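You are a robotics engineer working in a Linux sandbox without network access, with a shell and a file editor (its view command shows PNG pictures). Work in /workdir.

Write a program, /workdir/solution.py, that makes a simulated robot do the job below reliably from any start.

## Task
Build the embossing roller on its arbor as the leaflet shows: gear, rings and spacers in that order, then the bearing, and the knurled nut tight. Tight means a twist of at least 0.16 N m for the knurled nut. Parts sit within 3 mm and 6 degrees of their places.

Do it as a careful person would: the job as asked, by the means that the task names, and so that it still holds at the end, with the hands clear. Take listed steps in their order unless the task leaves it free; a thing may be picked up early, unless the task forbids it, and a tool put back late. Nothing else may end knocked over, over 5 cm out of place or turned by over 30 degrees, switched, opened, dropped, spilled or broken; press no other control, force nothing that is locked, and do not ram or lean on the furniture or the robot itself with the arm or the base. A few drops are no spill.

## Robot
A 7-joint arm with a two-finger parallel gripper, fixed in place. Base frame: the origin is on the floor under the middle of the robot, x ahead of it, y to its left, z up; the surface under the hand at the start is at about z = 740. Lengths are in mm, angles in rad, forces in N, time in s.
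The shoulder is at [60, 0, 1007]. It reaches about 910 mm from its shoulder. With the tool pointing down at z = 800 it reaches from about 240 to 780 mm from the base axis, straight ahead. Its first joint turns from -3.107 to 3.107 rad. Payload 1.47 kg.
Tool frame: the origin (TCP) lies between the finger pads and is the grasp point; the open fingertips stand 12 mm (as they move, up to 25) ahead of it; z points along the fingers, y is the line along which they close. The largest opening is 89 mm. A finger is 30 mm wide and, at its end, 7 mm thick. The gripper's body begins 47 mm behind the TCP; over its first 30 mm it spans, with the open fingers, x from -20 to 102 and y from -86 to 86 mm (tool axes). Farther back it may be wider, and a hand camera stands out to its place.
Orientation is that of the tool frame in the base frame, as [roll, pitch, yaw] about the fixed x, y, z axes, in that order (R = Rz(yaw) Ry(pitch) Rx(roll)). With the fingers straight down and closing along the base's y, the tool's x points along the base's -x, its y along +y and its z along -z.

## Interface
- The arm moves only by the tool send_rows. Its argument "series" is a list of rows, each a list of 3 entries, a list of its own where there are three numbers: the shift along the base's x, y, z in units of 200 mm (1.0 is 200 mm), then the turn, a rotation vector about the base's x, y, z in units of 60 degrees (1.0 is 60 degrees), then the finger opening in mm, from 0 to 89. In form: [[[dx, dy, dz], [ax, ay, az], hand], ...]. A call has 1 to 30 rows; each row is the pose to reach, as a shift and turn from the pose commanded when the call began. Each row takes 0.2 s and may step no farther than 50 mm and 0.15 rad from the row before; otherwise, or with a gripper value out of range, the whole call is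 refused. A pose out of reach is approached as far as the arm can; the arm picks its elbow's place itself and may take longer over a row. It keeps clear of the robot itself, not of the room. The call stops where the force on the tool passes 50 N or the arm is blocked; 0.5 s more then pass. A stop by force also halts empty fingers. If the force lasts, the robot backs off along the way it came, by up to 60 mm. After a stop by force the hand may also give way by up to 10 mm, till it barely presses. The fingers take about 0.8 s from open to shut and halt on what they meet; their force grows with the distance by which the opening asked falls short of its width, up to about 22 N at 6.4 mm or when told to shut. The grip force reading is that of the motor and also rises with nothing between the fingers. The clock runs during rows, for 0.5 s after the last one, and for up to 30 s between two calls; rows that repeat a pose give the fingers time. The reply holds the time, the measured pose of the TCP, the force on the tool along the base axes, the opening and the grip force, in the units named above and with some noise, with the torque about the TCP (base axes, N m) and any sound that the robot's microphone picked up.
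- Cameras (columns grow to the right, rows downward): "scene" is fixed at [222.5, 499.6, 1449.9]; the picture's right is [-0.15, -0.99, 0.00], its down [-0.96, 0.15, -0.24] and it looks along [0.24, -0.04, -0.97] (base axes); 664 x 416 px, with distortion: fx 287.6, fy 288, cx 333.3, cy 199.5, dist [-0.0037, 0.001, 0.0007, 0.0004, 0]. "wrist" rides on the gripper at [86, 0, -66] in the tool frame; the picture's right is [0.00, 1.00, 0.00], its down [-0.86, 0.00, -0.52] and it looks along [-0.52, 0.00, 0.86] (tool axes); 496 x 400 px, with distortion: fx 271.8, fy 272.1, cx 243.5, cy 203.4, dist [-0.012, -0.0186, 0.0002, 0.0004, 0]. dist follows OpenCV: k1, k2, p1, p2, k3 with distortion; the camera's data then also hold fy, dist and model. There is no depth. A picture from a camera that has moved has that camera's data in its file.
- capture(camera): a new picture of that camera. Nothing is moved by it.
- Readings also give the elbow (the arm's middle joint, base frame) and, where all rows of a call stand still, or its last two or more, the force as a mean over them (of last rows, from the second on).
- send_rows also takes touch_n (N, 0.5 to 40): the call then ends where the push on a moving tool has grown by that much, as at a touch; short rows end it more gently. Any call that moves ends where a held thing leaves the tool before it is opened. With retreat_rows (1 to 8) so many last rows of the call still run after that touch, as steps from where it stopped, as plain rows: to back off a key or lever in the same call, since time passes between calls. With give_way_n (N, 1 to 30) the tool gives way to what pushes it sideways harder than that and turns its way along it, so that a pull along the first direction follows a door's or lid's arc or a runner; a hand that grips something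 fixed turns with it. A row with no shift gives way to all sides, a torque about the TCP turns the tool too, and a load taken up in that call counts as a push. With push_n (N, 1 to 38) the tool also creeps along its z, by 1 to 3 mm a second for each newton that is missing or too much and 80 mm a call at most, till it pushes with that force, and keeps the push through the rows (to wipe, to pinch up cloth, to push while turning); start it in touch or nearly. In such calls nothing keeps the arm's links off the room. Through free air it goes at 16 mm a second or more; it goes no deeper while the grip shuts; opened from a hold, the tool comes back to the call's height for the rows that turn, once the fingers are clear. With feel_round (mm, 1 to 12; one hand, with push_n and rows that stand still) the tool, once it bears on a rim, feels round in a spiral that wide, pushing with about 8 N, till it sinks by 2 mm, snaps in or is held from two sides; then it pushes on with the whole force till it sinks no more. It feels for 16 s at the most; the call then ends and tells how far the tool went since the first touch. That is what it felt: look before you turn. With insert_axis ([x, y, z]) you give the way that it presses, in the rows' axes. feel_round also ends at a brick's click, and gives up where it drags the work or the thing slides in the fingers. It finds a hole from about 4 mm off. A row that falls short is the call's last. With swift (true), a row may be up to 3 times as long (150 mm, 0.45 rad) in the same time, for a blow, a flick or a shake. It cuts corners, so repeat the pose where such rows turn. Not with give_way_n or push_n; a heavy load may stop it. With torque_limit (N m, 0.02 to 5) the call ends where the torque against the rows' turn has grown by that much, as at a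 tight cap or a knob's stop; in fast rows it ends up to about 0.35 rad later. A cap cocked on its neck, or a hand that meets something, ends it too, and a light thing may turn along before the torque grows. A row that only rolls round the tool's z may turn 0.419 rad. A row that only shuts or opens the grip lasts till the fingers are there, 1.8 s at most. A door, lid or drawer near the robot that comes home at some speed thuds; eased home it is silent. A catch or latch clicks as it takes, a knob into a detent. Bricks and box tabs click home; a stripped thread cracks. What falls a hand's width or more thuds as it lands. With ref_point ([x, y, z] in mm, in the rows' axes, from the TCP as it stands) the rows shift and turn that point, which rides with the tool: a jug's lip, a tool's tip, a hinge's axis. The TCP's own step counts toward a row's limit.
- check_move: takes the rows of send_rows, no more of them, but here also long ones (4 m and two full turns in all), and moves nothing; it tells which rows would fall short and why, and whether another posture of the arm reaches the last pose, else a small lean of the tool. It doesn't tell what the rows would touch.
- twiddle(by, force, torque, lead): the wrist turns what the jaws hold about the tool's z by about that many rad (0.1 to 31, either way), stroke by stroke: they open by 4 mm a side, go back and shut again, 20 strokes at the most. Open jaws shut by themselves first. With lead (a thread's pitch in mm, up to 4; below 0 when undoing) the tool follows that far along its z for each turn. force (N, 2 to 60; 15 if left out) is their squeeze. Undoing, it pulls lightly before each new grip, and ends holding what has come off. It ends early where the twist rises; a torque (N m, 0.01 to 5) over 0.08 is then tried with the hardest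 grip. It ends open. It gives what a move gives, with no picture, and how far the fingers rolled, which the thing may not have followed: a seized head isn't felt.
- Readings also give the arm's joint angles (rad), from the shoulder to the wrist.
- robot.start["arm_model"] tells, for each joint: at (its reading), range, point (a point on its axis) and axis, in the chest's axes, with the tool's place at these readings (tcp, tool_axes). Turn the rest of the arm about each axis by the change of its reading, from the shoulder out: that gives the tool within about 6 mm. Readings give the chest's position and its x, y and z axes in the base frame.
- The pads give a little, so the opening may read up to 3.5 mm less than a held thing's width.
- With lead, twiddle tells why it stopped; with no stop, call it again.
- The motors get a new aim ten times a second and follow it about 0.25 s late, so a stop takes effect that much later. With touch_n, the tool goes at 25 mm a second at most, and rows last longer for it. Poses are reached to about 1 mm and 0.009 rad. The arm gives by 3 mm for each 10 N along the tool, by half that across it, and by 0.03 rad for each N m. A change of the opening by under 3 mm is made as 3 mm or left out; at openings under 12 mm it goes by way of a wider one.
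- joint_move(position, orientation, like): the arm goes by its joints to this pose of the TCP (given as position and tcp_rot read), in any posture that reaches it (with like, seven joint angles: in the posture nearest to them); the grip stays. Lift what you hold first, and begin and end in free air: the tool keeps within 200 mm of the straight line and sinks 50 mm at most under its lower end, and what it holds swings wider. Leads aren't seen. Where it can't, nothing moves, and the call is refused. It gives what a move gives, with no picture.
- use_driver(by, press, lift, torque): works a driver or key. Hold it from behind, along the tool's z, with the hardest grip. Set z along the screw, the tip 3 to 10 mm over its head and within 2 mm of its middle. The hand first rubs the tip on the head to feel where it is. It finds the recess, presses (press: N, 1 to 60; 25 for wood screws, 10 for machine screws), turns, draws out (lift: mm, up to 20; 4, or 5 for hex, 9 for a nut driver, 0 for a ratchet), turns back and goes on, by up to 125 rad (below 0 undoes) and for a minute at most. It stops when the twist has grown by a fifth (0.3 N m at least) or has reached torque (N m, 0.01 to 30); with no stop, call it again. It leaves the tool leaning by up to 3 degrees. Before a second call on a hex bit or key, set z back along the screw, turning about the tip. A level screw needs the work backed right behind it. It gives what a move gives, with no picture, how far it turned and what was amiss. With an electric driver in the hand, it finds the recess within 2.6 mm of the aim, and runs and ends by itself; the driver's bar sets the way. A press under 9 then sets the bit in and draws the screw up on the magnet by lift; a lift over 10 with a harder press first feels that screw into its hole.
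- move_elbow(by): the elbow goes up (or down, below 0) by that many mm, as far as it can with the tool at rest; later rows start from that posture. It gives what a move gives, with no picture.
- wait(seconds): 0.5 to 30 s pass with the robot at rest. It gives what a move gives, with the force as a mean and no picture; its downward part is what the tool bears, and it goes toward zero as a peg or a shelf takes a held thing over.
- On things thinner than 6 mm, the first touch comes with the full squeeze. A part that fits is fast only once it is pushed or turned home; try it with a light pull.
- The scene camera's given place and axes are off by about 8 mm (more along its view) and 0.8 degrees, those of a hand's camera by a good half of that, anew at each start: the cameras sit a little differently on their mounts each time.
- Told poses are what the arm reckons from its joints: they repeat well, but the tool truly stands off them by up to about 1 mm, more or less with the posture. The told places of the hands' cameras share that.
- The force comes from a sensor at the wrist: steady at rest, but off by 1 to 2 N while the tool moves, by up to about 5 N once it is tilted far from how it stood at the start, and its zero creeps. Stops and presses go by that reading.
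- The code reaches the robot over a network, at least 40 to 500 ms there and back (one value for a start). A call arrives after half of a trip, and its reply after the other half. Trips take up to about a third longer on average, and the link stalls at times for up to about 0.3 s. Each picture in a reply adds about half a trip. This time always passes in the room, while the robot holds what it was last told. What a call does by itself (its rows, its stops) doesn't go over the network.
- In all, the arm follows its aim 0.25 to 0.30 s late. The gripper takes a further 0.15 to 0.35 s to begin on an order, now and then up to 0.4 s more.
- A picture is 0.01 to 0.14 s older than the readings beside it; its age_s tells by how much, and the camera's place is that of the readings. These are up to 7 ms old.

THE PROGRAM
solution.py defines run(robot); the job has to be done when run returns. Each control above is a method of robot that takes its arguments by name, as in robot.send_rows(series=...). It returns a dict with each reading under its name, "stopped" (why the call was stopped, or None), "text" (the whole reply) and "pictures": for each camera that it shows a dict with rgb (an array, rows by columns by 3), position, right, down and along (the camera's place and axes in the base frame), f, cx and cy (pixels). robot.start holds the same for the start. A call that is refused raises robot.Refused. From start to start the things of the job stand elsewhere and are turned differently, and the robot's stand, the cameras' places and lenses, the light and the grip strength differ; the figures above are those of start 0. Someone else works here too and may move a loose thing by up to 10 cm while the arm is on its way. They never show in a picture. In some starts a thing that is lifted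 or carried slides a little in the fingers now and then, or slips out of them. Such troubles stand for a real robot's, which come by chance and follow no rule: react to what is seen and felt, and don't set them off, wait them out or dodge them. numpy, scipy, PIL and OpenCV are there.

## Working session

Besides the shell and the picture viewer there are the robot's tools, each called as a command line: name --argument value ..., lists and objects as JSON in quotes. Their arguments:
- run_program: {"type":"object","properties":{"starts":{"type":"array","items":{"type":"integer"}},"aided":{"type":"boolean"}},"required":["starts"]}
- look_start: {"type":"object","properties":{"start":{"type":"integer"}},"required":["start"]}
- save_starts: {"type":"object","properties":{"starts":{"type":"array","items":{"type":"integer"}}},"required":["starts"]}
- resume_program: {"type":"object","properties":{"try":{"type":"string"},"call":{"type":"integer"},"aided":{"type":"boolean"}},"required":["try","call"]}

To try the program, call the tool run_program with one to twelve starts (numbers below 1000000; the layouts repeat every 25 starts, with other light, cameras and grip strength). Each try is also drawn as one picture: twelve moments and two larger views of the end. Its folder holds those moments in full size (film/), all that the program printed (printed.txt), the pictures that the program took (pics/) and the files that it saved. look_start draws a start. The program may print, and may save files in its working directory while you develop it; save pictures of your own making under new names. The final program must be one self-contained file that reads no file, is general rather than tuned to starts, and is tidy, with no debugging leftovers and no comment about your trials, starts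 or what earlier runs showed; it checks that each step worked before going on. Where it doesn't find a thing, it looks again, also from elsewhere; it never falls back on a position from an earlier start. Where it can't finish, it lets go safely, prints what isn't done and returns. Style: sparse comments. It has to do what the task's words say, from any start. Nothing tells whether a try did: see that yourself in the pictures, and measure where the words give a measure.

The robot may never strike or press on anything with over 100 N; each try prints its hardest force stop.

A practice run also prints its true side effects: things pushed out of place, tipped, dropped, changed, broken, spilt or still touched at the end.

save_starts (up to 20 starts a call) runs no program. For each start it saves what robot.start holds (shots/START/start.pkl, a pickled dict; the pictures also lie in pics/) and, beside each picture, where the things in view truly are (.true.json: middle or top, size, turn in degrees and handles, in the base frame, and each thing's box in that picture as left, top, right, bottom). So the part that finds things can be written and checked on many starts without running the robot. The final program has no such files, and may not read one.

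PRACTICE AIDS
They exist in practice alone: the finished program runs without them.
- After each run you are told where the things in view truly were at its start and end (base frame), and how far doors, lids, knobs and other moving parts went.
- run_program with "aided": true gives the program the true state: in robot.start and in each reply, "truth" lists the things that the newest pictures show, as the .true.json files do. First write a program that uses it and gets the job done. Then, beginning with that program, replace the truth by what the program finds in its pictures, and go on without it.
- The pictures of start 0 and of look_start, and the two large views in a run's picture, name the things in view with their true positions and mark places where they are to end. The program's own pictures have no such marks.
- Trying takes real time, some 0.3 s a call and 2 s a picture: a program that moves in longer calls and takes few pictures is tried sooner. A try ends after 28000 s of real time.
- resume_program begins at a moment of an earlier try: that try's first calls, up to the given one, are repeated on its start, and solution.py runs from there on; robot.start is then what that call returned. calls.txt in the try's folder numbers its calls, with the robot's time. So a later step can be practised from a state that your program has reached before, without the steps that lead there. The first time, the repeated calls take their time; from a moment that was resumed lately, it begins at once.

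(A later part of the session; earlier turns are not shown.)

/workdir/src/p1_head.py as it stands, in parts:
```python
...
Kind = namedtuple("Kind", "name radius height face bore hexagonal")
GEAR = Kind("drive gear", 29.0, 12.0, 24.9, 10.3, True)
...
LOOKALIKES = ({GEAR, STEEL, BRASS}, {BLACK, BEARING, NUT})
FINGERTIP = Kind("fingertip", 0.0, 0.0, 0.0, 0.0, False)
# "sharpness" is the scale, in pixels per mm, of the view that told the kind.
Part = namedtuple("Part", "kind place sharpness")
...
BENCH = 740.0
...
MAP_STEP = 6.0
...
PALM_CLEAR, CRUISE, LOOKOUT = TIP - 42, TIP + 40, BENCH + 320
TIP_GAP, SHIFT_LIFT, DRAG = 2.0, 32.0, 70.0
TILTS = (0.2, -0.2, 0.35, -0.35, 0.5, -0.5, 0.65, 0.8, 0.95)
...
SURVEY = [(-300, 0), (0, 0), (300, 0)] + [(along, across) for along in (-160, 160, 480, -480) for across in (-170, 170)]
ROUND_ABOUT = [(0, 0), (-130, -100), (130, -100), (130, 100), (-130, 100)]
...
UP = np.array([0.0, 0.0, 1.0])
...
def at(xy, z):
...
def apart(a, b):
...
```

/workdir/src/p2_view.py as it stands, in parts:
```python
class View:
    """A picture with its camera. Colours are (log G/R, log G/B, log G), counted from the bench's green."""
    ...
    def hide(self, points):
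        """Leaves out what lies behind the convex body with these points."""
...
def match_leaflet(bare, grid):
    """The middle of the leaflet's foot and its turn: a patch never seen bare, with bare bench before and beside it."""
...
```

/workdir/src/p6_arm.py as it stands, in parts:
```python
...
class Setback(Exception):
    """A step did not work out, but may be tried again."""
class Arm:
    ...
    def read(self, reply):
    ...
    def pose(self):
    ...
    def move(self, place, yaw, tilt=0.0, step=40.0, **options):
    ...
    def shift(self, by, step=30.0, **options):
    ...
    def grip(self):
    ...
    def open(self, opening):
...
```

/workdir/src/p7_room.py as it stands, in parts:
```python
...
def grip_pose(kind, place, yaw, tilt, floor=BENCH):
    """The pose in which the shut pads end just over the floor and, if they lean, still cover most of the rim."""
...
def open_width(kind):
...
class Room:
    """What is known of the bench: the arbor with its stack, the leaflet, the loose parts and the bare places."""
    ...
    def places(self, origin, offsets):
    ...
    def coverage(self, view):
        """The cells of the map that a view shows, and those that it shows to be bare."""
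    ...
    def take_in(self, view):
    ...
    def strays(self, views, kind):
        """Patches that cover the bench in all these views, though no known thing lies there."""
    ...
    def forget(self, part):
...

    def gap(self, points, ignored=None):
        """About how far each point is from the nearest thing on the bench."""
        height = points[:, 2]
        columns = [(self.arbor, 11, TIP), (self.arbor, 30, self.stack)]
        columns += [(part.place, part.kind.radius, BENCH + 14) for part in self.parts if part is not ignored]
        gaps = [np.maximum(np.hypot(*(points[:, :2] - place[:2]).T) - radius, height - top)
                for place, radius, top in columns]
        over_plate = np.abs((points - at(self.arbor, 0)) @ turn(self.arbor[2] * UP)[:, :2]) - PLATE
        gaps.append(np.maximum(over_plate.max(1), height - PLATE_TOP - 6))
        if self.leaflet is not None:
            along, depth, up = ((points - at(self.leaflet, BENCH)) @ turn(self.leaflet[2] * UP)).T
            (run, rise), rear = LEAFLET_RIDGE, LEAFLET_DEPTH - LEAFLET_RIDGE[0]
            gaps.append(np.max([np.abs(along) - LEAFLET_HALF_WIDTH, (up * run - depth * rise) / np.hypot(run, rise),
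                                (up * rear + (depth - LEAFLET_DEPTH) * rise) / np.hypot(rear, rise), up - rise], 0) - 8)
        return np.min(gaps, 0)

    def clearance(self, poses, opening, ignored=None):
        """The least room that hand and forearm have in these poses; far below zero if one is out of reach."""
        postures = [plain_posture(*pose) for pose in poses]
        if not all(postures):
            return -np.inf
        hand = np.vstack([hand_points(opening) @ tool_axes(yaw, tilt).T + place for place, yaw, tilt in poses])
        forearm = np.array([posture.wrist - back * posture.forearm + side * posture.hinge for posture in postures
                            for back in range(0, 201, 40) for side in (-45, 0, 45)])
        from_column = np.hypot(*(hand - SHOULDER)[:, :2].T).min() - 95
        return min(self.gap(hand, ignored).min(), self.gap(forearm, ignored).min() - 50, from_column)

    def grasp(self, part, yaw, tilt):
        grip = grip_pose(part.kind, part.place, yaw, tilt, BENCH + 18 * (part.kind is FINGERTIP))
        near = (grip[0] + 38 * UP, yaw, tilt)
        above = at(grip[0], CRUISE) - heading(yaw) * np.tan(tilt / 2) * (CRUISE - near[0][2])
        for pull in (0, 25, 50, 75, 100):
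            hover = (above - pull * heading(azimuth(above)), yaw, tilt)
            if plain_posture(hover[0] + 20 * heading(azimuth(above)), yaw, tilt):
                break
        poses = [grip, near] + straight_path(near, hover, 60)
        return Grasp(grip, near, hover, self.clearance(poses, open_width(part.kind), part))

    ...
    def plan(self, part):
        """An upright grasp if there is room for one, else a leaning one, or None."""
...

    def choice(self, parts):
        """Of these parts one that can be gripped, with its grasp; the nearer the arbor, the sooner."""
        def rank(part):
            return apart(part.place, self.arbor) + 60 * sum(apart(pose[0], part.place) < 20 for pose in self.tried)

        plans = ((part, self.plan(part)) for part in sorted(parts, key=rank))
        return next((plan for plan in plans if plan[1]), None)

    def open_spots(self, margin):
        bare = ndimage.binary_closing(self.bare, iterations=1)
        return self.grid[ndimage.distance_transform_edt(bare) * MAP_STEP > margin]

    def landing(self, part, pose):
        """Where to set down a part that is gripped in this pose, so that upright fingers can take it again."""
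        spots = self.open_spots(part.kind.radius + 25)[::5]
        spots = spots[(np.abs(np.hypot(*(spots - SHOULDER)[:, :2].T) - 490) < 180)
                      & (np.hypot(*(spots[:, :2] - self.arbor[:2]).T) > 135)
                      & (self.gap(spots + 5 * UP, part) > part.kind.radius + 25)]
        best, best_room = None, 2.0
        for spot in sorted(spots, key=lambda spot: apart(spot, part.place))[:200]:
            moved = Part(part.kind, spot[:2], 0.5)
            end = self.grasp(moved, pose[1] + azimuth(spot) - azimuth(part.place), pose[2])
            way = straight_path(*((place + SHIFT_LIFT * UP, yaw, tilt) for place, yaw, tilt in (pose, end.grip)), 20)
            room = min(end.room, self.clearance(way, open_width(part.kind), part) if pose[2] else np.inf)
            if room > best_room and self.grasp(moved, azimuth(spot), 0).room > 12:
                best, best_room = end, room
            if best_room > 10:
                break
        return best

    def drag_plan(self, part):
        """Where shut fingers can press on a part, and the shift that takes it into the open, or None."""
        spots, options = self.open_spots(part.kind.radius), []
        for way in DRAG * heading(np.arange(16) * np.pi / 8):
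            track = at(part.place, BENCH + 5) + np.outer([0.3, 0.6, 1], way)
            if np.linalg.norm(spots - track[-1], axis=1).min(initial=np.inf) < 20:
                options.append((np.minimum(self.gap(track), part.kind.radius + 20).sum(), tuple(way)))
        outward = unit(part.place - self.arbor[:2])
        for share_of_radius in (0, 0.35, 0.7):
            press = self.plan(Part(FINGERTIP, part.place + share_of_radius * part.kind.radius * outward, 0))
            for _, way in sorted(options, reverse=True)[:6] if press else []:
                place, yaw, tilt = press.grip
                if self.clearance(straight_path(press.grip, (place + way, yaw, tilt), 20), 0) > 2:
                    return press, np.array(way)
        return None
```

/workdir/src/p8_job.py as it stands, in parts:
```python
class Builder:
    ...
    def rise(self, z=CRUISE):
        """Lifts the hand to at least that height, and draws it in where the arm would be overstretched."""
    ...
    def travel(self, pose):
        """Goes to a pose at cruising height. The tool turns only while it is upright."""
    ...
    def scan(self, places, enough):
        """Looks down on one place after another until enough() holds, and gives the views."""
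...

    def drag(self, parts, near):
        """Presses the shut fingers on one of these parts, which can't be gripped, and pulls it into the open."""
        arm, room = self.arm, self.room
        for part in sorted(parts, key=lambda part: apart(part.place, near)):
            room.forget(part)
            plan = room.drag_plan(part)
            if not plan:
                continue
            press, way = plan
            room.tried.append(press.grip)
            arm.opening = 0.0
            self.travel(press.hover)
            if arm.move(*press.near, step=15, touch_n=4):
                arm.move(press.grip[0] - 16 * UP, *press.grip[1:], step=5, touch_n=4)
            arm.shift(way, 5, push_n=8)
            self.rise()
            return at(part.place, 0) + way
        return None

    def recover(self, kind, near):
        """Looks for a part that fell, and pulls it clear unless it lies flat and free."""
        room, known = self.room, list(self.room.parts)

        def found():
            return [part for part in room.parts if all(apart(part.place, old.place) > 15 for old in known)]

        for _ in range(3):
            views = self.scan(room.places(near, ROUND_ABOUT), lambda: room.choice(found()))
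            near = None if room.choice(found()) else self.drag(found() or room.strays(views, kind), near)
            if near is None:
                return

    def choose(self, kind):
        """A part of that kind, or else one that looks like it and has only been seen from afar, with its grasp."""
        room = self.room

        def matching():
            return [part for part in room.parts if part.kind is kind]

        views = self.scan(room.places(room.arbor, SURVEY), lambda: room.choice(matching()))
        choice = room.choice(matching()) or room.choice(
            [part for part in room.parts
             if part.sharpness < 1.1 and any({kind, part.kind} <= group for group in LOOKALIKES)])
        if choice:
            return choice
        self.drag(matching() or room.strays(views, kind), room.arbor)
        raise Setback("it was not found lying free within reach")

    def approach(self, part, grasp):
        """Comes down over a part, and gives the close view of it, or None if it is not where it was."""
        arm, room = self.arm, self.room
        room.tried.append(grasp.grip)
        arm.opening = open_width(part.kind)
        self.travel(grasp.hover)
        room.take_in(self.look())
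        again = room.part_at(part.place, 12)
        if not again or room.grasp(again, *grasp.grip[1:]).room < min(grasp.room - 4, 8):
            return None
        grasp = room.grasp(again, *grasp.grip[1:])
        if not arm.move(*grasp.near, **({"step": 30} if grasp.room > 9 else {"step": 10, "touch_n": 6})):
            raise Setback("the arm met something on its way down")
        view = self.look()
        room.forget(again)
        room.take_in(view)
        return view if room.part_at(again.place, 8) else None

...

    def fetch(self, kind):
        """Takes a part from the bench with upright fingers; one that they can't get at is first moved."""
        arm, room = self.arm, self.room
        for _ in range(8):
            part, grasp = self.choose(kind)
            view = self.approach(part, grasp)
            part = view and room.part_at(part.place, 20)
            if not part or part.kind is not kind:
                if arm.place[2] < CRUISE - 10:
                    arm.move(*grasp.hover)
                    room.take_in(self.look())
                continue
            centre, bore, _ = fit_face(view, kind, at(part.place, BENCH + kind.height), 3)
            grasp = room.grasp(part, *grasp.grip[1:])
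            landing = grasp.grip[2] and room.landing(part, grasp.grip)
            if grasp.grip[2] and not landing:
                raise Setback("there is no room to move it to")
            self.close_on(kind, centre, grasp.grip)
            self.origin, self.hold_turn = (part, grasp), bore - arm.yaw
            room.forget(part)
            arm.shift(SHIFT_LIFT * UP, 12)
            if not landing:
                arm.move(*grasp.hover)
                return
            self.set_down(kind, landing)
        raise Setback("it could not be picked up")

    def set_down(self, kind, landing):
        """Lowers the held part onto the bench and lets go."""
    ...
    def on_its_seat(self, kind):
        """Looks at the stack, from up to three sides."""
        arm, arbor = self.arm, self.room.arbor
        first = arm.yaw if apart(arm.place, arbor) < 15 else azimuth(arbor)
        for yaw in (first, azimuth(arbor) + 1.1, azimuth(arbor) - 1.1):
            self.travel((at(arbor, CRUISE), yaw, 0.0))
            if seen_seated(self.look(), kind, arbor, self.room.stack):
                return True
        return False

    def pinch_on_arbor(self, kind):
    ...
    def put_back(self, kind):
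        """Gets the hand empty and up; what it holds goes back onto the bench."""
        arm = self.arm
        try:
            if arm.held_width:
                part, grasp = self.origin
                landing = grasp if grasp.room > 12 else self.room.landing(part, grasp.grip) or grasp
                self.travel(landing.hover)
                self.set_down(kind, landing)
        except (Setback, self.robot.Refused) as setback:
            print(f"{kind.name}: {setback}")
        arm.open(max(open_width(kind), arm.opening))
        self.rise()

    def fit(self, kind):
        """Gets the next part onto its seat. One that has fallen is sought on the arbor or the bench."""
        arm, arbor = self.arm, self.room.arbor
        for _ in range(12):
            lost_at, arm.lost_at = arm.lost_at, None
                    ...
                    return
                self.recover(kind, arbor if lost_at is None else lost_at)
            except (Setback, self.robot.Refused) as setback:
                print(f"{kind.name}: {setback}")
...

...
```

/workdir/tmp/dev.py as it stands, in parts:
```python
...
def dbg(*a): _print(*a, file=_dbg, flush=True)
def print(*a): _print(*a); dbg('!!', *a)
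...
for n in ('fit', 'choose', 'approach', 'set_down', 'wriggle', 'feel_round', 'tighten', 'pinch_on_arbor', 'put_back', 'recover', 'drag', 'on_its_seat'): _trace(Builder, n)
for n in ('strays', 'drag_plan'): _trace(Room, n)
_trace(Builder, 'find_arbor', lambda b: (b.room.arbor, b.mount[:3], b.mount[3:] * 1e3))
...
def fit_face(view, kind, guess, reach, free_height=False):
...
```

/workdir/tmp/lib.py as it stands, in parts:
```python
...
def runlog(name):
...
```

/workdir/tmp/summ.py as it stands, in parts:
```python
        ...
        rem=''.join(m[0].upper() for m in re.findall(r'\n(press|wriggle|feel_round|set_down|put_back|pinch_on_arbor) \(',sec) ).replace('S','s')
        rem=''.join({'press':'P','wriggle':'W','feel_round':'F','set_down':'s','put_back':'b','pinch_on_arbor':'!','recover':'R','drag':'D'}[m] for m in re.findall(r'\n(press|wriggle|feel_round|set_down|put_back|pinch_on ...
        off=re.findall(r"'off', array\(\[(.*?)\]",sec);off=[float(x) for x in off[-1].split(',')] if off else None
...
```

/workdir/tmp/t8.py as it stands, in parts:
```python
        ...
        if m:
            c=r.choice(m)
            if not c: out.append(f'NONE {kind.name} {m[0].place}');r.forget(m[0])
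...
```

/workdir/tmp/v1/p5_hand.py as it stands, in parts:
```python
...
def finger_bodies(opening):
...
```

run_program --starts '[0,9,11,14,18,20]' --aided true

```text
start 0: the program ran to its end; ended at 534 s after 391 calls; force stops 0; side effects: emb gear a on the floor; picture: runs/011_start0/film.png
truly, at the start (base frame, mm): drive gear middle [503.0, 169.0, 746.0], turned 95.0 degrees; brass dot ring middle [45.0, 440.0, 747.0], turned -132.0 degrees; black spacer middle [415.0, 250.0, 744.0], turned 131.0 degrees; steel quilting ring middle [497.0, 491.0, 747.0], turned -142.0 degrees; red spacer middle [217.0, 426.0, 744.0], turned 76.0 degrees; blued wave ring middle [22.0, 589.0, 747.0], turned 164.0 degrees; red spacer middle [534.0, 401.0, 744.0], turned 145.0 degrees; steel quilting ring middle [357.0, 579.0, 747.0], turned -4.0 degrees; black spacer middle [156.0, 521.0, 744.0], turned 145.0 degrees; brass dot ring middle [401.0, 387.0, 747.0], turned -55.0 degrees; ball bearing middle [341.0, 320.0, 745.0], turned 119.0 degrees; knurled nut middle [206.0, 563.0, 747.0], turned 39.0 degrees
truly, at the end (base frame, mm): drive gear middle [-421.0, 392.0, 6.0], turned 26.0 degrees; brass dot ring middle [45.0, 440.0, 747.0], turned -132.0 degrees; black spacer middle [415.0, 250.0, 744.0], turned 131.0 degrees; steel quilting ring middle [497.0, 491.0, 747.0], turned -142.0 degrees; red spacer middle [217.0, 426.0, 744.0], turned 76.0 degrees; blued wave ring middle [22.0, 589.0, 747.0], turned 164.0 degrees; red spacer middle [465.0, 400.0, 744.0], turned 146.0 degrees; steel quilting ring middle [357.0, 579.0, 747.0], turned -4.0 degrees; black spacer middle [156.0, 521.0, 744.0], turned 145.0 degrees; brass dot ring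 middle [401.0, 387.0, 747.0], turned -55.0 degrees; ball bearing middle [341.0, 320.0, 745.0], turned 119.0 degrees; knurled nut middle [206.0, 563.0, 747.0], turned 39.0 degrees
drive gear: test drop
drive gear: it was not found lying free within reach
drive gear: it was not found lying free within reach
drive gear: it was not found lying free within reach
drive gear: it was not found lying free within reach
drive gear: it was not found lying free within reach
drive gear: it was not found lying free within reach
drive gear: it was not found lying free within reach
drive gear: it was not found lying free within reach
drive gear: it was not found lying free within reach
drive gear: it was not found lying free within reach
Stopped, as a part did not get onto its seat. Not fitted: drive gear, brass dot ring, black spacer, steel quilting ring, red spacer, blued wave ring, red spacer, steel quilting ring, black spacer, brass dot ring, ball bearing, knurled nut.

start 9: the program ran to its end; ended at 3141 s after 1658 calls; force stops 0; side effects: emb dot a was dropped, not set down; emb wave a was dropped, not set down; emb quilt a was dropped, not set down; picture: runs/011_start9/film.png
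truly, at the start (base frame, mm): drive gear middle [435.0, 36.0, 746.0], turned -137.0 degrees; brass dot ring middle [319.0, 386.0, 747.0], turned 162.0 degrees; black spacer middle [509.0, -150.0, 744.0], turned -117.0 degrees; steel quilting ring middle [612.0, 214.0, 747.0], turned 59.0 degrees; red spacer middle [512.0, 384.0, 744.0], turned -9.0 degrees; blued wave ring middle [414.0, 583.0, 747.0], turned 109.0 degrees; red spacer middle [612.0, 107.0, 744.0], turned 8.0 degrees; steel quilting ring middle [622.0, 350.0, 747.0], turned -86.0 degrees; black spacer middle [401.0, 389.0, 744.0], turned 125.0 degrees; brass dot ring middle [610.0, -12.0, 747.0], turned 162.0 degrees; ball bearing middle [437.0, 138.0, 745.0], turned 50.0 degrees; knurled nut middle [427.0, -59.0, 747.0], turned -73.0 degrees
truly, at the end (base frame, mm): drive gear middle [510.0, 250.0, 786.0], turned 30.0 degrees; brass dot ring middle [510.0, 250.0, 799.0], turned 30.0 degrees; black spacer middle [509.0, -150.0, 744.0], turned -117.0 degrees; steel quilting ring middle [452.0, 121.0, 754.0], turned 99.0 degrees; red spacer middle [511.0, 181.0, 752.0], turned -80.0 degrees; blued wave ring middle [509.0, 250.0, 845.0], turned -30.0 degrees; red spacer middle [510.0, 250.0, 833.0], turned 30.0 degrees; steel quilting ring middle [510.0, 250.0, 822.0], turned 149.0 degrees; black spacer middle [510.0, 250.0, 810.0], turned 30.0 degrees; brass dot ring middle [610.0, -12.0, 747.0], turned 162.0 degrees; ball bearing middle [434.0, 144.0, 745.0], turned 51.0 degrees; knurled nut middle [427.0, -59.0, 747.0], turned -73.0 degrees
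drive gear: test drop
drive gear: it could not be picked up
drive gear: it was not found lying free within reach
drive gear: it was not found lying free within reach
drive gear: it was not found lying free within reach
brass dot ring: test drop
black spacer: test drop
steel quilting ring: test drop
red spacer: test drop
blued wave ring: test drop
red spacer: test drop
red spacer: it could not be picked up
red spacer: it could not be picked up
red spacer: it could not be picked up
red spacer: it could not be picked up
red spacer: it could not be picked up
red spacer: it could not be picked up
red spacer: it could not be picked up
red spacer: it could not be picked up
red spacer: it could not be picked up
red spacer: it could not be picked up
Stopped, as a part did not get onto its seat. Not fitted: red spacer, steel quilting ring, black spacer, brass dot ring, ball bearing, knurled nut.

start 11: the program ran to its end; ended at 979 s after 695 calls; force stops 0; side effects: emb red a on the floor; emb dot a was dropped, not set down; emb quilt b was dropped, not set down; emb wave a was dropped, not set down; picture: runs/011_start11/film.png
truly, at the start (base frame, mm): drive gear middle [561.0, 376.0, 746.0], turned -26.0 degrees; brass dot ring middle [469.0, 410.0, 747.0], turned 172.0 degrees; black spacer middle [405.0, 173.0, 744.0], turned 95.0 degrees; steel quilting ring middle [490.0, -192.0, 747.0], turned -176.0 degrees; red spacer middle [387.0, 290.0, 744.0], turned 15.0 degrees; blued wave ring middle [562.0, 521.0, 747.0], turned 85.0 degrees; red spacer middle [583.0, 109.0, 744.0], turned 43.0 degrees; steel quilting ring middle [383.0, 407.0, 747.0], turned 121.0 degrees; black spacer middle [603.0, 180.0, 744.0], turned 85.0 degrees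; brass dot ring middle [673.0, 92.0, 747.0], turned 118.0 degrees; ball bearing middle [363.0, 492.0, 745.0], turned -19.0 degrees; knurled nut middle [398.0, 29.0, 747.0], turned 18.0 degrees
truly, at the end (base frame, mm): drive gear middle [510.0, 250.0, 786.0], turned -90.0 degrees; brass dot ring middle [500.0, 340.0, 747.0], turned -115.0 degrees; black spacer middle [405.0, 173.0, 744.0], turned 94.0 degrees; steel quilting ring middle [510.0, 250.0, 822.0], turned -150.0 degrees; red spacer middle [93.0, 412.0, 4.0], turned 73.0 degrees; blued wave ring middle [510.0, 250.0, 845.0], turned -90.0 degrees; steel quilting ring middle [328.0, 477.0, 752.0], turned 109.0 degrees; brass dot ring middle [510.0, 250.0, 799.0], turned 151.0 degrees; ball bearing middle [364.0, 493.0, 745.0], turned -19.0 degrees; knurled nut middle [398.0, 29.0, 747.0], turned 18.0 degrees
drive gear: test drop
brass dot ring: test drop
black spacer: test drop
steel quilting ring: test drop
red spacer: test drop
blued wave ring: test drop
red spacer: it was not found lying free within reach
red spacer: it was not found lying free within reach
red spacer: it was not found lying free within reach
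red spacer: it was not found lying free within reach
red spacer: it was not found lying free within reach
red spacer: it was not found lying free within reach
red spacer: it was not found lying free within reach
red spacer: it was not found lying free within reach
red spacer: it was not found lying free within reach
red spacer: it was not found lying free within reach
red spacer: it was not found lying free within reach
red spacer: it was not found lying free within reach
Stopped, as a part did not get onto its seat. Not fitted: red spacer, steel quilting ring, black spacer, brass dot ring, ball bearing, knurled nut.

start 14: the program ran to its end; ended at 1163 s after 691 calls; force stops 0; side effects: none; picture: runs/011_start14/film.png
truly, at the start (base frame, mm): drive gear middle [559.0, 55.0, 746.0], turned -3.0 degrees; brass dot ring middle [236.0, 376.0, 747.0], turned -131.0 degrees; black spacer middle [375.0, 315.0, 744.0], turned 127.0 degrees; steel quilting ring middle [509.0, 179.0, 747.0], turned -72.0 degrees; red spacer middle [284.0, 295.0, 744.0], turned -124.0 degrees; blued wave ring middle [335.0, 413.0, 747.0], turned 42.0 degrees; red spacer middle [592.0, 331.0, 744.0], turned -173.0 degrees; steel quilting ring middle [245.0, 701.0, 747.0], turned 142.0 degrees; black spacer middle [373.0, 497.0, 744.0], turned 87.0 degrees; brass dot ring middle [443.0, 443.0, 747.0], turned -62.0 degrees; ball bearing middle [559.0, 246.0, 745.0], turned -12.0 degrees; knurled nut middle [338.0, 236.0, 747.0], turned -68.0 degrees
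truly, at the end (base frame, mm): drive gear middle [352.0, 371.0, 755.0], turned 46.0 degrees; brass dot ring middle [236.0, 376.0, 747.0], turned -131.0 degrees; black spacer middle [375.0, 315.0, 744.0], turned 127.0 degrees; steel quilting ring middle [509.0, 179.0, 747.0], turned -72.0 degrees; red spacer middle [284.0, 295.0, 744.0], turned -124.0 degrees; blued wave ring middle [335.0, 413.0, 747.0], turned 42.0 degrees; red spacer middle [592.0, 331.0, 744.0], turned -173.0 degrees; steel quilting ring middle [245.0, 701.0, 747.0], turned 142.0 degrees; black spacer middle [373.0, 497.0, 744.0], turned 87.0 degrees; brass dot ring middle [443.0, 443.0, 747.0], turned -62.0 degrees; ball bearing middle [559.0, 246.0, 745.0], turned -12.0 degrees; knurled nut middle [338.0, 236.0, 747.0], turned -68.0 degrees; leaflet middle [502.0, 712.0, 873.0], turned -40.0 degrees
drive gear: it slipped out of the fingers
drive gear: test drop
drive gear: it could not be picked up
drive gear: it could not be picked up
drive gear: it could not be picked up
drive gear: it could not be picked up
drive gear: it could not be picked up
drive gear: it could not be picked up
drive gear: it could not be picked up
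drive gear: it could not be picked up
Stopped, as a part did not get onto its seat. Not fitted: drive gear, brass dot ring, black spacer, steel quilting ring, red spacer, blued wave ring, red spacer, steel quilting ring, black spacer, brass dot ring, ball bearing, knurled nut.

start 18: the program ran to its end; ended at 1531 s after 847 calls; force stops 0; side effects: none; picture: runs/011_start18/film.png
truly, at the start (base frame, mm): drive gear middle [404.0, 147.0, 746.0], turned -162.0 degrees; brass dot ring middle [430.0, 275.0, 747.0], turned -59.0 degrees; black spacer middle [544.0, -18.0, 744.0], turned 29.0 degrees; steel quilting ring middle [642.0, -82.0, 747.0], turned -98.0 degrees; red spacer middle [525.0, 75.0, 744.0], turned -71.0 degrees; blued wave ring middle [328.0, 346.0, 747.0], turned -104.0 degrees; red spacer middle [318.0, -32.0, 744.0], turned 53.0 degrees; steel quilting ring middle [595.0, 431.0, 747.0], turned -86.0 degrees; black spacer middle [601.0, 240.0, 744.0], turned -172.0 degrees; brass dot ring middle [581.0, 154.0, 747.0], turned 83.0 degrees; ball bearing middle [346.0, 547.0, 745.0], turned 55.0 degrees; knurled nut middle [472.0, 378.0, 747.0], turned -51.0 degrees
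truly, at the end (base frame, mm): drive gear middle [510.0, 250.0, 786.0], turned 90.0 degrees; brass dot ring middle [673.0, -96.0, 758.0], turned -83.0 degrees; black spacer middle [544.0, -18.0, 744.0], turned 29.0 degrees; steel quilting ring middle [642.0, -82.0, 747.0], turned -98.0 degrees; red spacer middle [525.0, 75.0, 744.0], turned -71.0 degrees; blued wave ring middle [328.0, 346.0, 747.0], turned -104.0 degrees; red spacer middle [318.0, -32.0, 744.0], turned 53.0 degrees; steel quilting ring middle [318.0, 339.0, 761.0], turned -75.0 degrees; black spacer middle [510.0, 250.0, 810.0], turned -90.0 degrees; brass dot ring middle [510.0, 251.0, 799.0], turned 150.0 degrees; ball bearing middle [346.0, 547.0, 745.0], turned 55.0 degrees; knurled nut middle [472.0, 378.0, 747.0], turned -51.0 degrees
drive gear: test drop
brass dot ring: test drop
brass dot ring: it slipped out of the fingers
black spacer: test drop
steel quilting ring: test drop
steel quilting ring: it could not be picked up
steel quilting ring: it could not be picked up
steel quilting ring: it could not be picked up
steel quilting ring: it could not be picked up
steel quilting ring: it could not be picked up
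steel quilting ring: it could not be picked up
steel quilting ring: it could not be picked up
steel quilting ring: it could not be picked up
steel quilting ring: it could not be picked up
steel quilting ring: it could not be picked up
Stopped, as a part did not get onto its seat. Not fitted: steel quilting ring, red spacer, blued wave ring, red spacer, steel quilting ring, black spacer, brass dot ring, ball bearing, knurled nut.

start 20: the program ran to its end; ended at 540 s after 297 calls; force stops 0; side effects: none; picture: runs/011_start20/film.png
truly, at the start (base frame, mm): drive gear middle [500.0, 207.0, 746.0], turned 81.0 degrees; brass dot ring middle [68.0, 610.0, 747.0], turned 149.0 degrees; black spacer middle [251.0, 474.0, 744.0], turned 154.0 degrees; steel quilting ring middle [534.0, 449.0, 747.0], turned -160.0 degrees; red spacer middle [387.0, 346.0, 744.0], turned -120.0 degrees; blued wave ring middle [173.0, 725.0, 747.0], turned 169.0 degrees; red spacer middle [646.0, 349.0, 744.0], turned 7.0 degrees; steel quilting ring middle [387.0, 608.0, 747.0], turned 49.0 degrees; black spacer middle [5.0, 675.0, 744.0], turned 117.0 degrees; brass dot ring middle [526.0, 311.0, 747.0], turned -155.0 degrees; ball bearing middle [138.0, 522.0, 745.0], turned -112.0 degrees; knurled nut middle [280.0, 369.0, 747.0], turned 69.0 degrees
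truly, at the end (base frame, mm): drive gear middle [361.0, 367.0, 752.0], turned 107.0 degrees; brass dot ring middle [68.0, 610.0, 747.0], turned 149.0 degrees; black spacer middle [251.0, 474.0, 744.0], turned 154.0 degrees; steel quilting ring middle [534.0, 449.0, 747.0], turned -160.0 degrees; red spacer middle [389.0, 341.0, 744.0], turned -118.0 degrees; blued wave ring middle [173.0, 725.0, 747.0], turned 169.0 degrees; red spacer middle [646.0, 349.0, 744.0], turned 7.0 degrees; steel quilting ring middle [387.0, 608.0, 747.0], turned 49.0 degrees; black spacer middle [5.0, 675.0, 744.0], turned 117.0 degrees; brass dot ring middle [526.0, 311.0, 747.0], turned -155.0 degrees; ball bearing middle [138.0, 522.0, 745.0], turned -112.0 degrees; knurled nut middle [280.0, 369.0, 747.0], turned 69.0 degrees
drive gear: test drop
drive gear: a finger came down on something
drive gear: a finger came down on something
drive gear: it has slid in the fingers
drive gear: it has slid in the fingers
drive gear: it has slid in the fingers
drive gear: it has slid in the fingers
drive gear: it has slid in the fingers
drive gear: it has slid in the fingers
drive gear: it has slid in the fingers
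drive gear: it has slid in the fingers
Stopped, as a part did not get onto its seat. Not fitted: drive gear, brass dot ring, black spacer, steel quilting ring, red spacer, blued wave ring, red spacer, steel quilting ring, black spacer, brass dot ring, ball bearing, knurled nut.
```

```bash
cd /workdir; for s in 0 9 11 14 18 20; do echo "== $s"; grep "DROP\|ODD\|^ -> drag \|^ -> strays\|^ -> drag_plan" runs/011_start$s/dbg.txt | sed 's/  */ /g' | uniq | cut -c1-150 | awk 'NR<=24'; done
```

```text
== 0
DROP on brass dot ring [ 43.97 439.69] 41
 ODD drive gear [-421.0, 392.0, 6.0] tilt 180
 -> strays (drive gear@[551.8 409.3]/0.00 drive gear@[529.5 503.8]/0.00) 
 -> drag_plan (G([538. 505. 789.] sw-0.50 tilt0.5 room15) [64.67 26.79 0. ]) 
 -> drag [594.15 530.56 0. ] 
 -> strays (drive gear@[555.4 401.2]/0.00 drive gear@[537.7 419.9]/0.00 drive gear@[611.7 799.9]/0.00 drive gear@[420.4 824.2]/0.00 drive gear@[569.6 
 -> drag_plan (G([538. 420. 787.] sw0.00 tilt-0.2 room8) [-70. 0. 0.]) 
 -> drag [467.72 419.89 0. ] 
 -> strays () 
 -> strays (drive gear@[417.8 826.8]/0.00) 
 -> strays () 
 -> strays (drive gear@[531.4 851.2]/0.00 drive gear@[492.9 861. ]/0.00) 
 -> strays () 
 -> strays (drive gear@[447.4 836.2]/0.00 drive gear@[489.4 854.2]/0.00) 
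 -> strays (drive gear@[495.4 860.2]/0.00) 
 -> strays (drive gear@[453.4 839.2]/0.00) 
== 9
DROP at 53
 ODD drive gear [666.0, -232.0, 769.0] tilt 90
 -> strays (drive gear@[ 668.4 -235.2]/0.00) 
 -> drag_plan (G([ 668. -235. 785.] sw0.60 tilt0 room95) [64.67 26.79 0. ]) 
 -> drag [ 733.07 -208.44 0. ] 
 ODD drive gear [676.0, -223.0, 769.0] tilt 90
 -> strays (drive gear@[ 677.9 -223.7]/0.00) 
 -> drag_plan (G([ 678. -224. 785.] sw0.00 tilt0 room101) [64.67 26.79 0. ]) 
 -> drag [ 742.57 -196.94 0. ] 
 ODD drive gear [695.0, -215.0, 769.0] tilt 90
 -> strays (drive gear@[ 700.9 -216.1]/0.00) 
 -> drag_plan (G([ 701. -216. 785.] sw-0.30 tilt0 room117) [49.5 49.5 0. ]) 
 -> drag [ 750.35 -166.64 0. ] 
DROP at 43
 ODD brass dot ring [388.0, 244.0, 747.0] tilt 180
 ODD brass dot ring [509.0, 251.0, 950.0] tilt 180
 ODD brass dot ring [510.0, 250.0, 799.0] tilt 180
DROP on black spacer [ 510.06 -148.95] 38
DROP on ball bearing [436.12 138.91] 35
 ODD steel quilting ring [452.0, 121.0, 754.0] tilt 15
DROP on black spacer [ 508.38 -149.5 ] 20
DROP at 65
DROP at 72
 ODD red spacer [511.0, 181.0, 752.0] tilt 160
== 11
DROP at 74
DROP at 21
 ODD brass dot ring [499.0, 340.0, 747.0] tilt 180
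DROP on black spacer [404.1 172.68] 16
DROP on ball bearing [363.45 491.09] 10
 ODD steel quilting ring [358.0, 486.0, 757.0] tilt 0
 -> strays (steel quilting ring@[350.2 476.3]/0.00) 
 -> drag_plan (G([350. 476. 787.] sw0.00 tilt0.2 room8) [-49.5 -49.5 0. ]) 
 -> drag [300.66 426.8 0. ] 
 ODD steel quilting ring [350.0, 480.0, 755.0] tilt 18
DROP at 31
 ODD red spacer [93.0, 412.0, 4.0] tilt 180
 -> strays (red spacer@[347.9 509.9]/0.00) 
 -> drag_plan (G([348. 509. 788.] sw0.20 tilt-0.35 room11) [-49.5 49.5 0. ]) 
 -> drag [298.45 559.43 0. ] 
 ODD steel quilting ring [328.0, 477.0, 752.0] tilt 11
DROP at 54
 ODD brass dot ring [500.0, 340.0, 747.0] tilt 180
 ODD blued wave ring [547.0, 308.0, 759.0] tilt 26
 -> strays (blued wave ring@[554.9 310.2]/0.00) 
 -> drag_plan (G([555. 310. 788.] sw0.60 tilt-0.35 room9) [ 0. 70. 0.]) 
 -> drag [554.88 380.19 0. ] 
 ODD blued wave ring [546.0, 308.0, 759.0] tilt 26
 -> strays (blued wave ring@[552.6 313.7]/0.00) 
== 14
DROP on blued wave ring [335.24 413.04] 37
 ODD drive gear [352.0, 371.0, 755.0] tilt 18
== 18
DROP on blued wave ring [327.81 345.9 ] 24
 ODD drive gear [381.0, 375.0, 746.0] tilt 180
 ODD drive gear [510.0, 250.0, 948.0] tilt 180
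 ODD drive gear [510.0, 250.0, 786.0] tilt 180
DROP on steel quilting ring [642.42 -82.3 ] 41
 ODD brass dot ring [673.0, -96.0, 758.0] tilt 24
DROP at 25
 ODD black spacer [679.0, 219.0, 744.0] tilt 180
 ODD black spacer [624.0, 172.0, 744.0] tilt 180
 ODD black spacer [510.0, 249.0, 947.0] tilt 180
 ODD black spacer [510.0, 250.0, 810.0] tilt 180
DROP on blued wave ring [328.3 345.15] 11
 ODD steel quilting ring [318.0, 339.0, 761.0] tilt 0
== 20
DROP on red spacer [386.51 344.39] 20
 ODD drive gear [369.0, 365.0, 753.0] tilt 15
 ODD drive gear [370.0, 366.0, 753.0] tilt 15
 ODD drive gear [325.0, 540.0, 955.0] tilt 15
 ODD drive gear [369.0, 366.0, 753.0] tilt 15
 ODD drive gear [327.0, 544.0, 955.0] tilt 16
 ODD drive gear [369.0, 369.0, 753.0] tilt 14
 ODD drive gear [330.0, 543.0, 955.0] tilt 14
 ODD drive gear [368.0, 369.0, 753.0] tilt 13
 ODD drive gear [329.0, 539.0, 954.0] tilt 14
 ODD drive gear [366.0, 368.0, 752.0] tilt 13
 ODD drive gear [329.0, 540.0, 954.0] tilt 12
 ODD drive gear [365.0, 367.0, 752.0] tilt 13
 ODD drive gear [325.0, 542.0, 954.0] tilt 12
 ODD drive gear [363.0, 367.0, 752.0] tilt 13
 ODD drive gear [329.0, 542.0, 955.0] tilt 12
 ODD drive gear [328.0, 539.0, 955.0] tilt 13
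```

```bash
cd /workdir; python - <<'E'
p='src/p1_head.py';s=open(p).read()
s=s.replace('FINGERTIP = Kind("fingertip", 0.0, 0.0, 0.0, 0.0, False)\n','')
s=s.replace("TIP_GAP, SHIFT_LIFT, DRAG = 2.0, 32.0, 70.0","TIP_GAP, SHIFT_LIFT, WIDE_OPEN = 2.0, 32.0, 89.0")
open(p,'w').write(s)

p='src/p7_room.py';s=open(p).read()
s=s[:s.index("    def drag_plan(")].rstrip()+"\n\n\n"
s=s.replace("grip = grip_pose(part.kind, part.place, yaw, tilt, BENCH + 18 * (part.kind is FINGERTIP))","grip = grip_pose(part.kind, part.place, yaw, tilt, self.floor(part))")
s=s.replace('''    def gap(self, points''','''    def floor(self, part):
        """The height of what a part lies on."""
        return BENCH + max([other.kind.height + 1 for other in self.parts
                            if other is not part and apart(other.place, part.place) < other.kind.radius], default=0)

    def tries(self, part):
        return sum(apart(pose[0], part.place) < 20 for pose in self.tried)

    def gap(self, points''')
s=s.replace("(part.place, part.kind.radius, BENCH + 14) for part","(part.place, part.kind.radius, BENCH + part.kind.height) for part")
a=s.index("    def choice(");b=s.index("    def landing(")
s=s[:a]+'''    def choice(self, parts, near):
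        """The nearest of these parts that can be gripped, with its grasp, or None."""
        plans = ((part, self.plan(part)) for part in sorted(parts, key=lambda part: apart(part.place, near)))
        return next((plan for plan in plans if plan[1]), None)

'''+s[b:]
s=s.replace('''        spots = self.open_spots(part.kind.radius + 25)[::5]
''','''        bare = ndimage.binary_closing(self.bare, iterations=1)
        spots = self.grid[ndimage.distance_transform_edt(bare) * MAP_STEP > part.kind.radius + 25][::5]
''')
s=s.replace("room = min(end.room, self.clearance(way, open_width(part.kind), part) if pose[2] else np.inf)","room = min(end.room, self.clearance(way, open_width(part.kind), part))")
s=s.replace("            moved = Part(part.kind, spot[:2], 0.5)\n","            moved = Part(part.kind, spot[:2], 0)\n")
s=s.replace('''        """Where to set down a part that is gripped in this pose, so that upright fingers can take it again."""
''','''        """Where to set down a part that was taken up in this pose, so that upright fingers can take it again."""
''')
s=s.replace("self.gap(spots + 5 * UP, part) > part.kind.radius + 25)]","self.gap(spots - 99 * UP * (self.leaflet is None) * 0 + 5 * UP) > 4)]")
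s=s.replace('''                      & (self.gap(spots - 99 * UP * (self.leaflet is None) * 0 + 5 * UP) > 4)]
''','''                      & (self.margin(spots) > part.kind.radius + 25)]
''')
s=s.replace('''    def clearance(''','''    def margin(self, spots):
        """How far places on the bench are from the nearest thing."""
        return self.gap(spots, flat=True)

    def clearance(''') if False else s
s=s.replace("(self.margin(spots) > part.kind.radius + 25)","(self.gap(spots) > part.kind.radius + 25)")
open(p,'w').write(s)

p='src/p8_job.py';s=open(p).read()
s=s.replace("89.0","WIDE_OPEN")
a=s.index("    def drag(");b=s.index("    def approach(")
s=s[:a]+'''    def recover(self, kind, near):
        """Looks for a part that fell, and moves it clear if all that shows of it is a patch on the bench."""
        room, known = self.room, list(self.room.parts)

        def found():
            return [part for part in room.parts
                    if all(part.kind is not old.kind or apart(part.place, old.place) > 15 for old in known)
                    and part.kind is kind]

        views = self.scan(room.places(near, ROUND_ABOUT), found)
        if not found():
            self.clear_stray(kind, views, near)

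    def clear_stray(self, kind, views, near):
        room = self.room
        for stray in sorted(room.strays(views, kind), key=lambda stray: apart(stray.place, near))[:4]:
            view = self.scan([stray.place], lambda: False)[0]
            choice = room.choice([other for other in room.strays(views + [view], kind)
                                  if apart(other.place, stray.place) < 25], stray.place)
            if choice:
                centre, _, score = fit_face(view, kind, at(choice[0].place, BENCH + kind.height + 7), 14)
                refined = score > 0.35 and room.choice([Part(kind, centre[:2], 0)], near)
                self.move_clear(*(refined or choice))
                return

    def move_clear(self, part, grasp):
        """Takes by feel a part that leans, stands on edge or lies on another, and lays it in the open."""
        arm, room, kind = self.arm, self.room, part.kind
        room.forget(part)
        room.tried.append(grasp.grip)
        landing = room.landing(part, grasp.grip)
        if not landing:
            raise Setback("there is no room to move it to")
        arm.opening = opening = open_width(kind) + np.clip(2 * grasp.room - 8, 0, 16)
        self.travel(grasp.hover)
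        arm.move(*grasp.near, step=10, touch_n=6)
        for floor in (BENCH + 14, BENCH + 8, BENCH):
            arm.move(*grip_pose(kind, part.place, *grasp.grip[1:], floor), step=5, touch_n=5)
            arm.grip()
            if arm.width > 2 * kind.radius - 4:
                self.origin, self.hold = (part, grasp), (at(part.place, floor + kind.height) - arm.place) @ arm.axes
                arm.shift(SHIFT_LIFT * UP, 12)
                self.set_down(kind, landing)
                return
            on_edge = abs(arm.width - kind.height) < 3
            arm.open(kind.height + 12 if on_edge else opening)
            if on_edge:
                arm.shift(max(kind.radius - 12, 4) * UP, 10)
                aside = arm.axes[:, 1] * np.sign(arm.axes[:, 1] @ (landing.grip[0] - arm.place))
                arm.shift(35 * aside, 5, touch_n=6)
                break
        self.rise()

    def choose(self, kind, near):
        """A part of that kind, or else one that looks like it and has only been seen from afar, with its grasp."""
        room = self.room

        def matching():
            return room.choice([part for part in room.parts if part.kind is kind], near)

        views = self.scan(room.places(room.arbor, SURVEY), matching)
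        choice = matching() or room.choice([part for part in room.parts if part.sharpness < 1.1 and not room.tries(part)
                                            and any({kind, part.kind} <= group for group in LOOKALIKES)], near)
        if choice:
            return choice
        self.clear_stray(kind, views, near)
        raise Setback("it was not found lying free within reach")

'''+s[b:]
s=s.replace("    def fetch(self, kind):","    def fetch(self, kind, near):")
s=s.replace('''            part, grasp = self.choose(kind)
''','''            part, grasp = self.choose(kind, near)
            if room.tries(part) > 1:
                self.move_clear(part, grasp)
                continue
''')
s=s.replace("landing = grasp if grasp.room > 12 else self.room.landing(part, grasp.grip) or grasp","landing = self.room.landing(part, grasp.grip) or grasp")
s=s.replace('''        arm, arbor = self.arm, self.room.arbor
        for _ in range(12):
            lost_at, arm.lost_at = arm.lost_at, None
            try:
                if lost_at is None:
                    self.fetch(kind)
''','''        arm, arbor = self.arm, self.room.arbor
        near = arbor
        for _ in range(12):
            lost_at, arm.lost_at = arm.lost_at, None
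            try:
                if lost_at is None:
                    self.fetch(kind, near)
''').replace('''                self.recover(kind, arbor if lost_at is None else lost_at)
''','''                near = arbor if lost_at is None else lost_at
                self.recover(kind, near)
''')
open(p,'w').write(s)
s=open('tmp/dev.py').read()
s=s.replace("'drag', ","'move_clear', 'clear_stray', ").replace("('strays', 'drag_plan')","('strays',)")
open('tmp/dev.py','w').write(s)
s=open('tmp/summ.py').read()
s=s.replace("'drag':'D'","'move_clear':'M'").replace("recover|drag)","recover|move_clear)")
open('tmp/summ.py','w').write(s)
s=open('tmp/t8.py').read()
s=s.replace("r.choice(m)","r.choice(m,r.arbor)")
open('tmp/t8.py','w').write(s)
E
sed -n '/def landing/,$p' src/p7_room.py; python tmp/t8.py 7 17 23; python - <<'E'
exec(open('tmp/lib.py').read())
L,ar,m=runlog('011_start0')
import re
t=open('runs/011_start0/dbg.txt').read();print(re.search(r'-> survey None (.{60})',t).group(1))
r=Room(ar);views=[]
for e in L[-11:]:
    v=View(e[1],m);rep=e[3];pl=np.array(rep['position']);ax=Rotation.from_euler('xyz',rep['tcp_rot']).as_matrix()
    for b in finger_bodies(rep['width']): v.hide(b@ax.T+pl)
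    r.take_in(v);views.append(v)
r.leaflet=match_leaflet(r.bare,r.grid)[0];print(r.leaflet)
seen,bare=np.any([r.coverage(v) for v in views],0);free=r.gap(r.grid.reshape(-1,3)+UP).reshape(seen.shape)>4
im=np.zeros(seen.shape+(3,),np.uint8);im[seen]=(200,60,60);im[bare]=(60,160,90);im[~free]//=2;im[~free,2]=200
print([p.place for p in r.strays(views,GEAR)])
cv2.imwrite('tmp/a.png',cv2.resize(im[::-1,:,::-1][40:260,40:260],None,fx=2.5,fy=2.5,interpolation=0))
E
```

```text
    def landing(self, part, pose):
        """Where to set down a part that was taken up in this pose, so that upright fingers can take it again."""
        bare = ndimage.binary_closing(self.bare, iterations=1)
        spots = self.grid[ndimage.distance_transform_edt(bare) * MAP_STEP > part.kind.radius + 25][::5]
        spots = spots[(np.abs(np.hypot(*(spots - SHOULDER)[:, :2].T) - 490) < 180)
                      & (np.hypot(*(spots[:, :2] - self.arbor[:2]).T) > 135)
                      & (self.gap(spots) > part.kind.radius + 25)]
        best, best_room = None, 2.0
        for spot in sorted(spots, key=lambda spot: apart(spot, part.place))[:200]:
            moved = Part(part.kind, spot[:2], 0)
            end = self.grasp(moved, pose[1] + azimuth(spot) - azimuth(part.place), pose[2])
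            way = straight_path(*((place + SHIFT_LIFT * UP, yaw, tilt) for place, yaw, tilt in (pose, end.grip)), 20)
            room = min(end.room, self.clearance(way, open_width(part.kind), part))
            if room > best_room and self.grasp(moved, azimuth(spot), 0).room > 12:
                best, best_room = end, room
            if best_room > 10:
                break
        return best


7 noleaf dri d493 t0 s-0.8 r9 | blu d781 t0.5 s-0.7 r20 L249 1s
17 noleaf bra d851 t0.95 s-0.4 r23 L223 | ste d664 t0 s-0.7 r7 | bla d824 t0.65 s0.0 r98 L175 1s
23 noleaf blu d866 t0.95 s0.0 r4 L249 | red d758 t0.2 s0.0 r30 L97 | ste d824 t0.65 s0.0 r113 L163 | bla d797 t0.5 s-0.5 r23 L173 | bal d499 t0 s0.1 r8 1s
(array([144.39, 803.22,   5.27]), 12, '(steel quilting ring@
[150.39 803.22   5.27]
[array([453.39, 839.22])]
```

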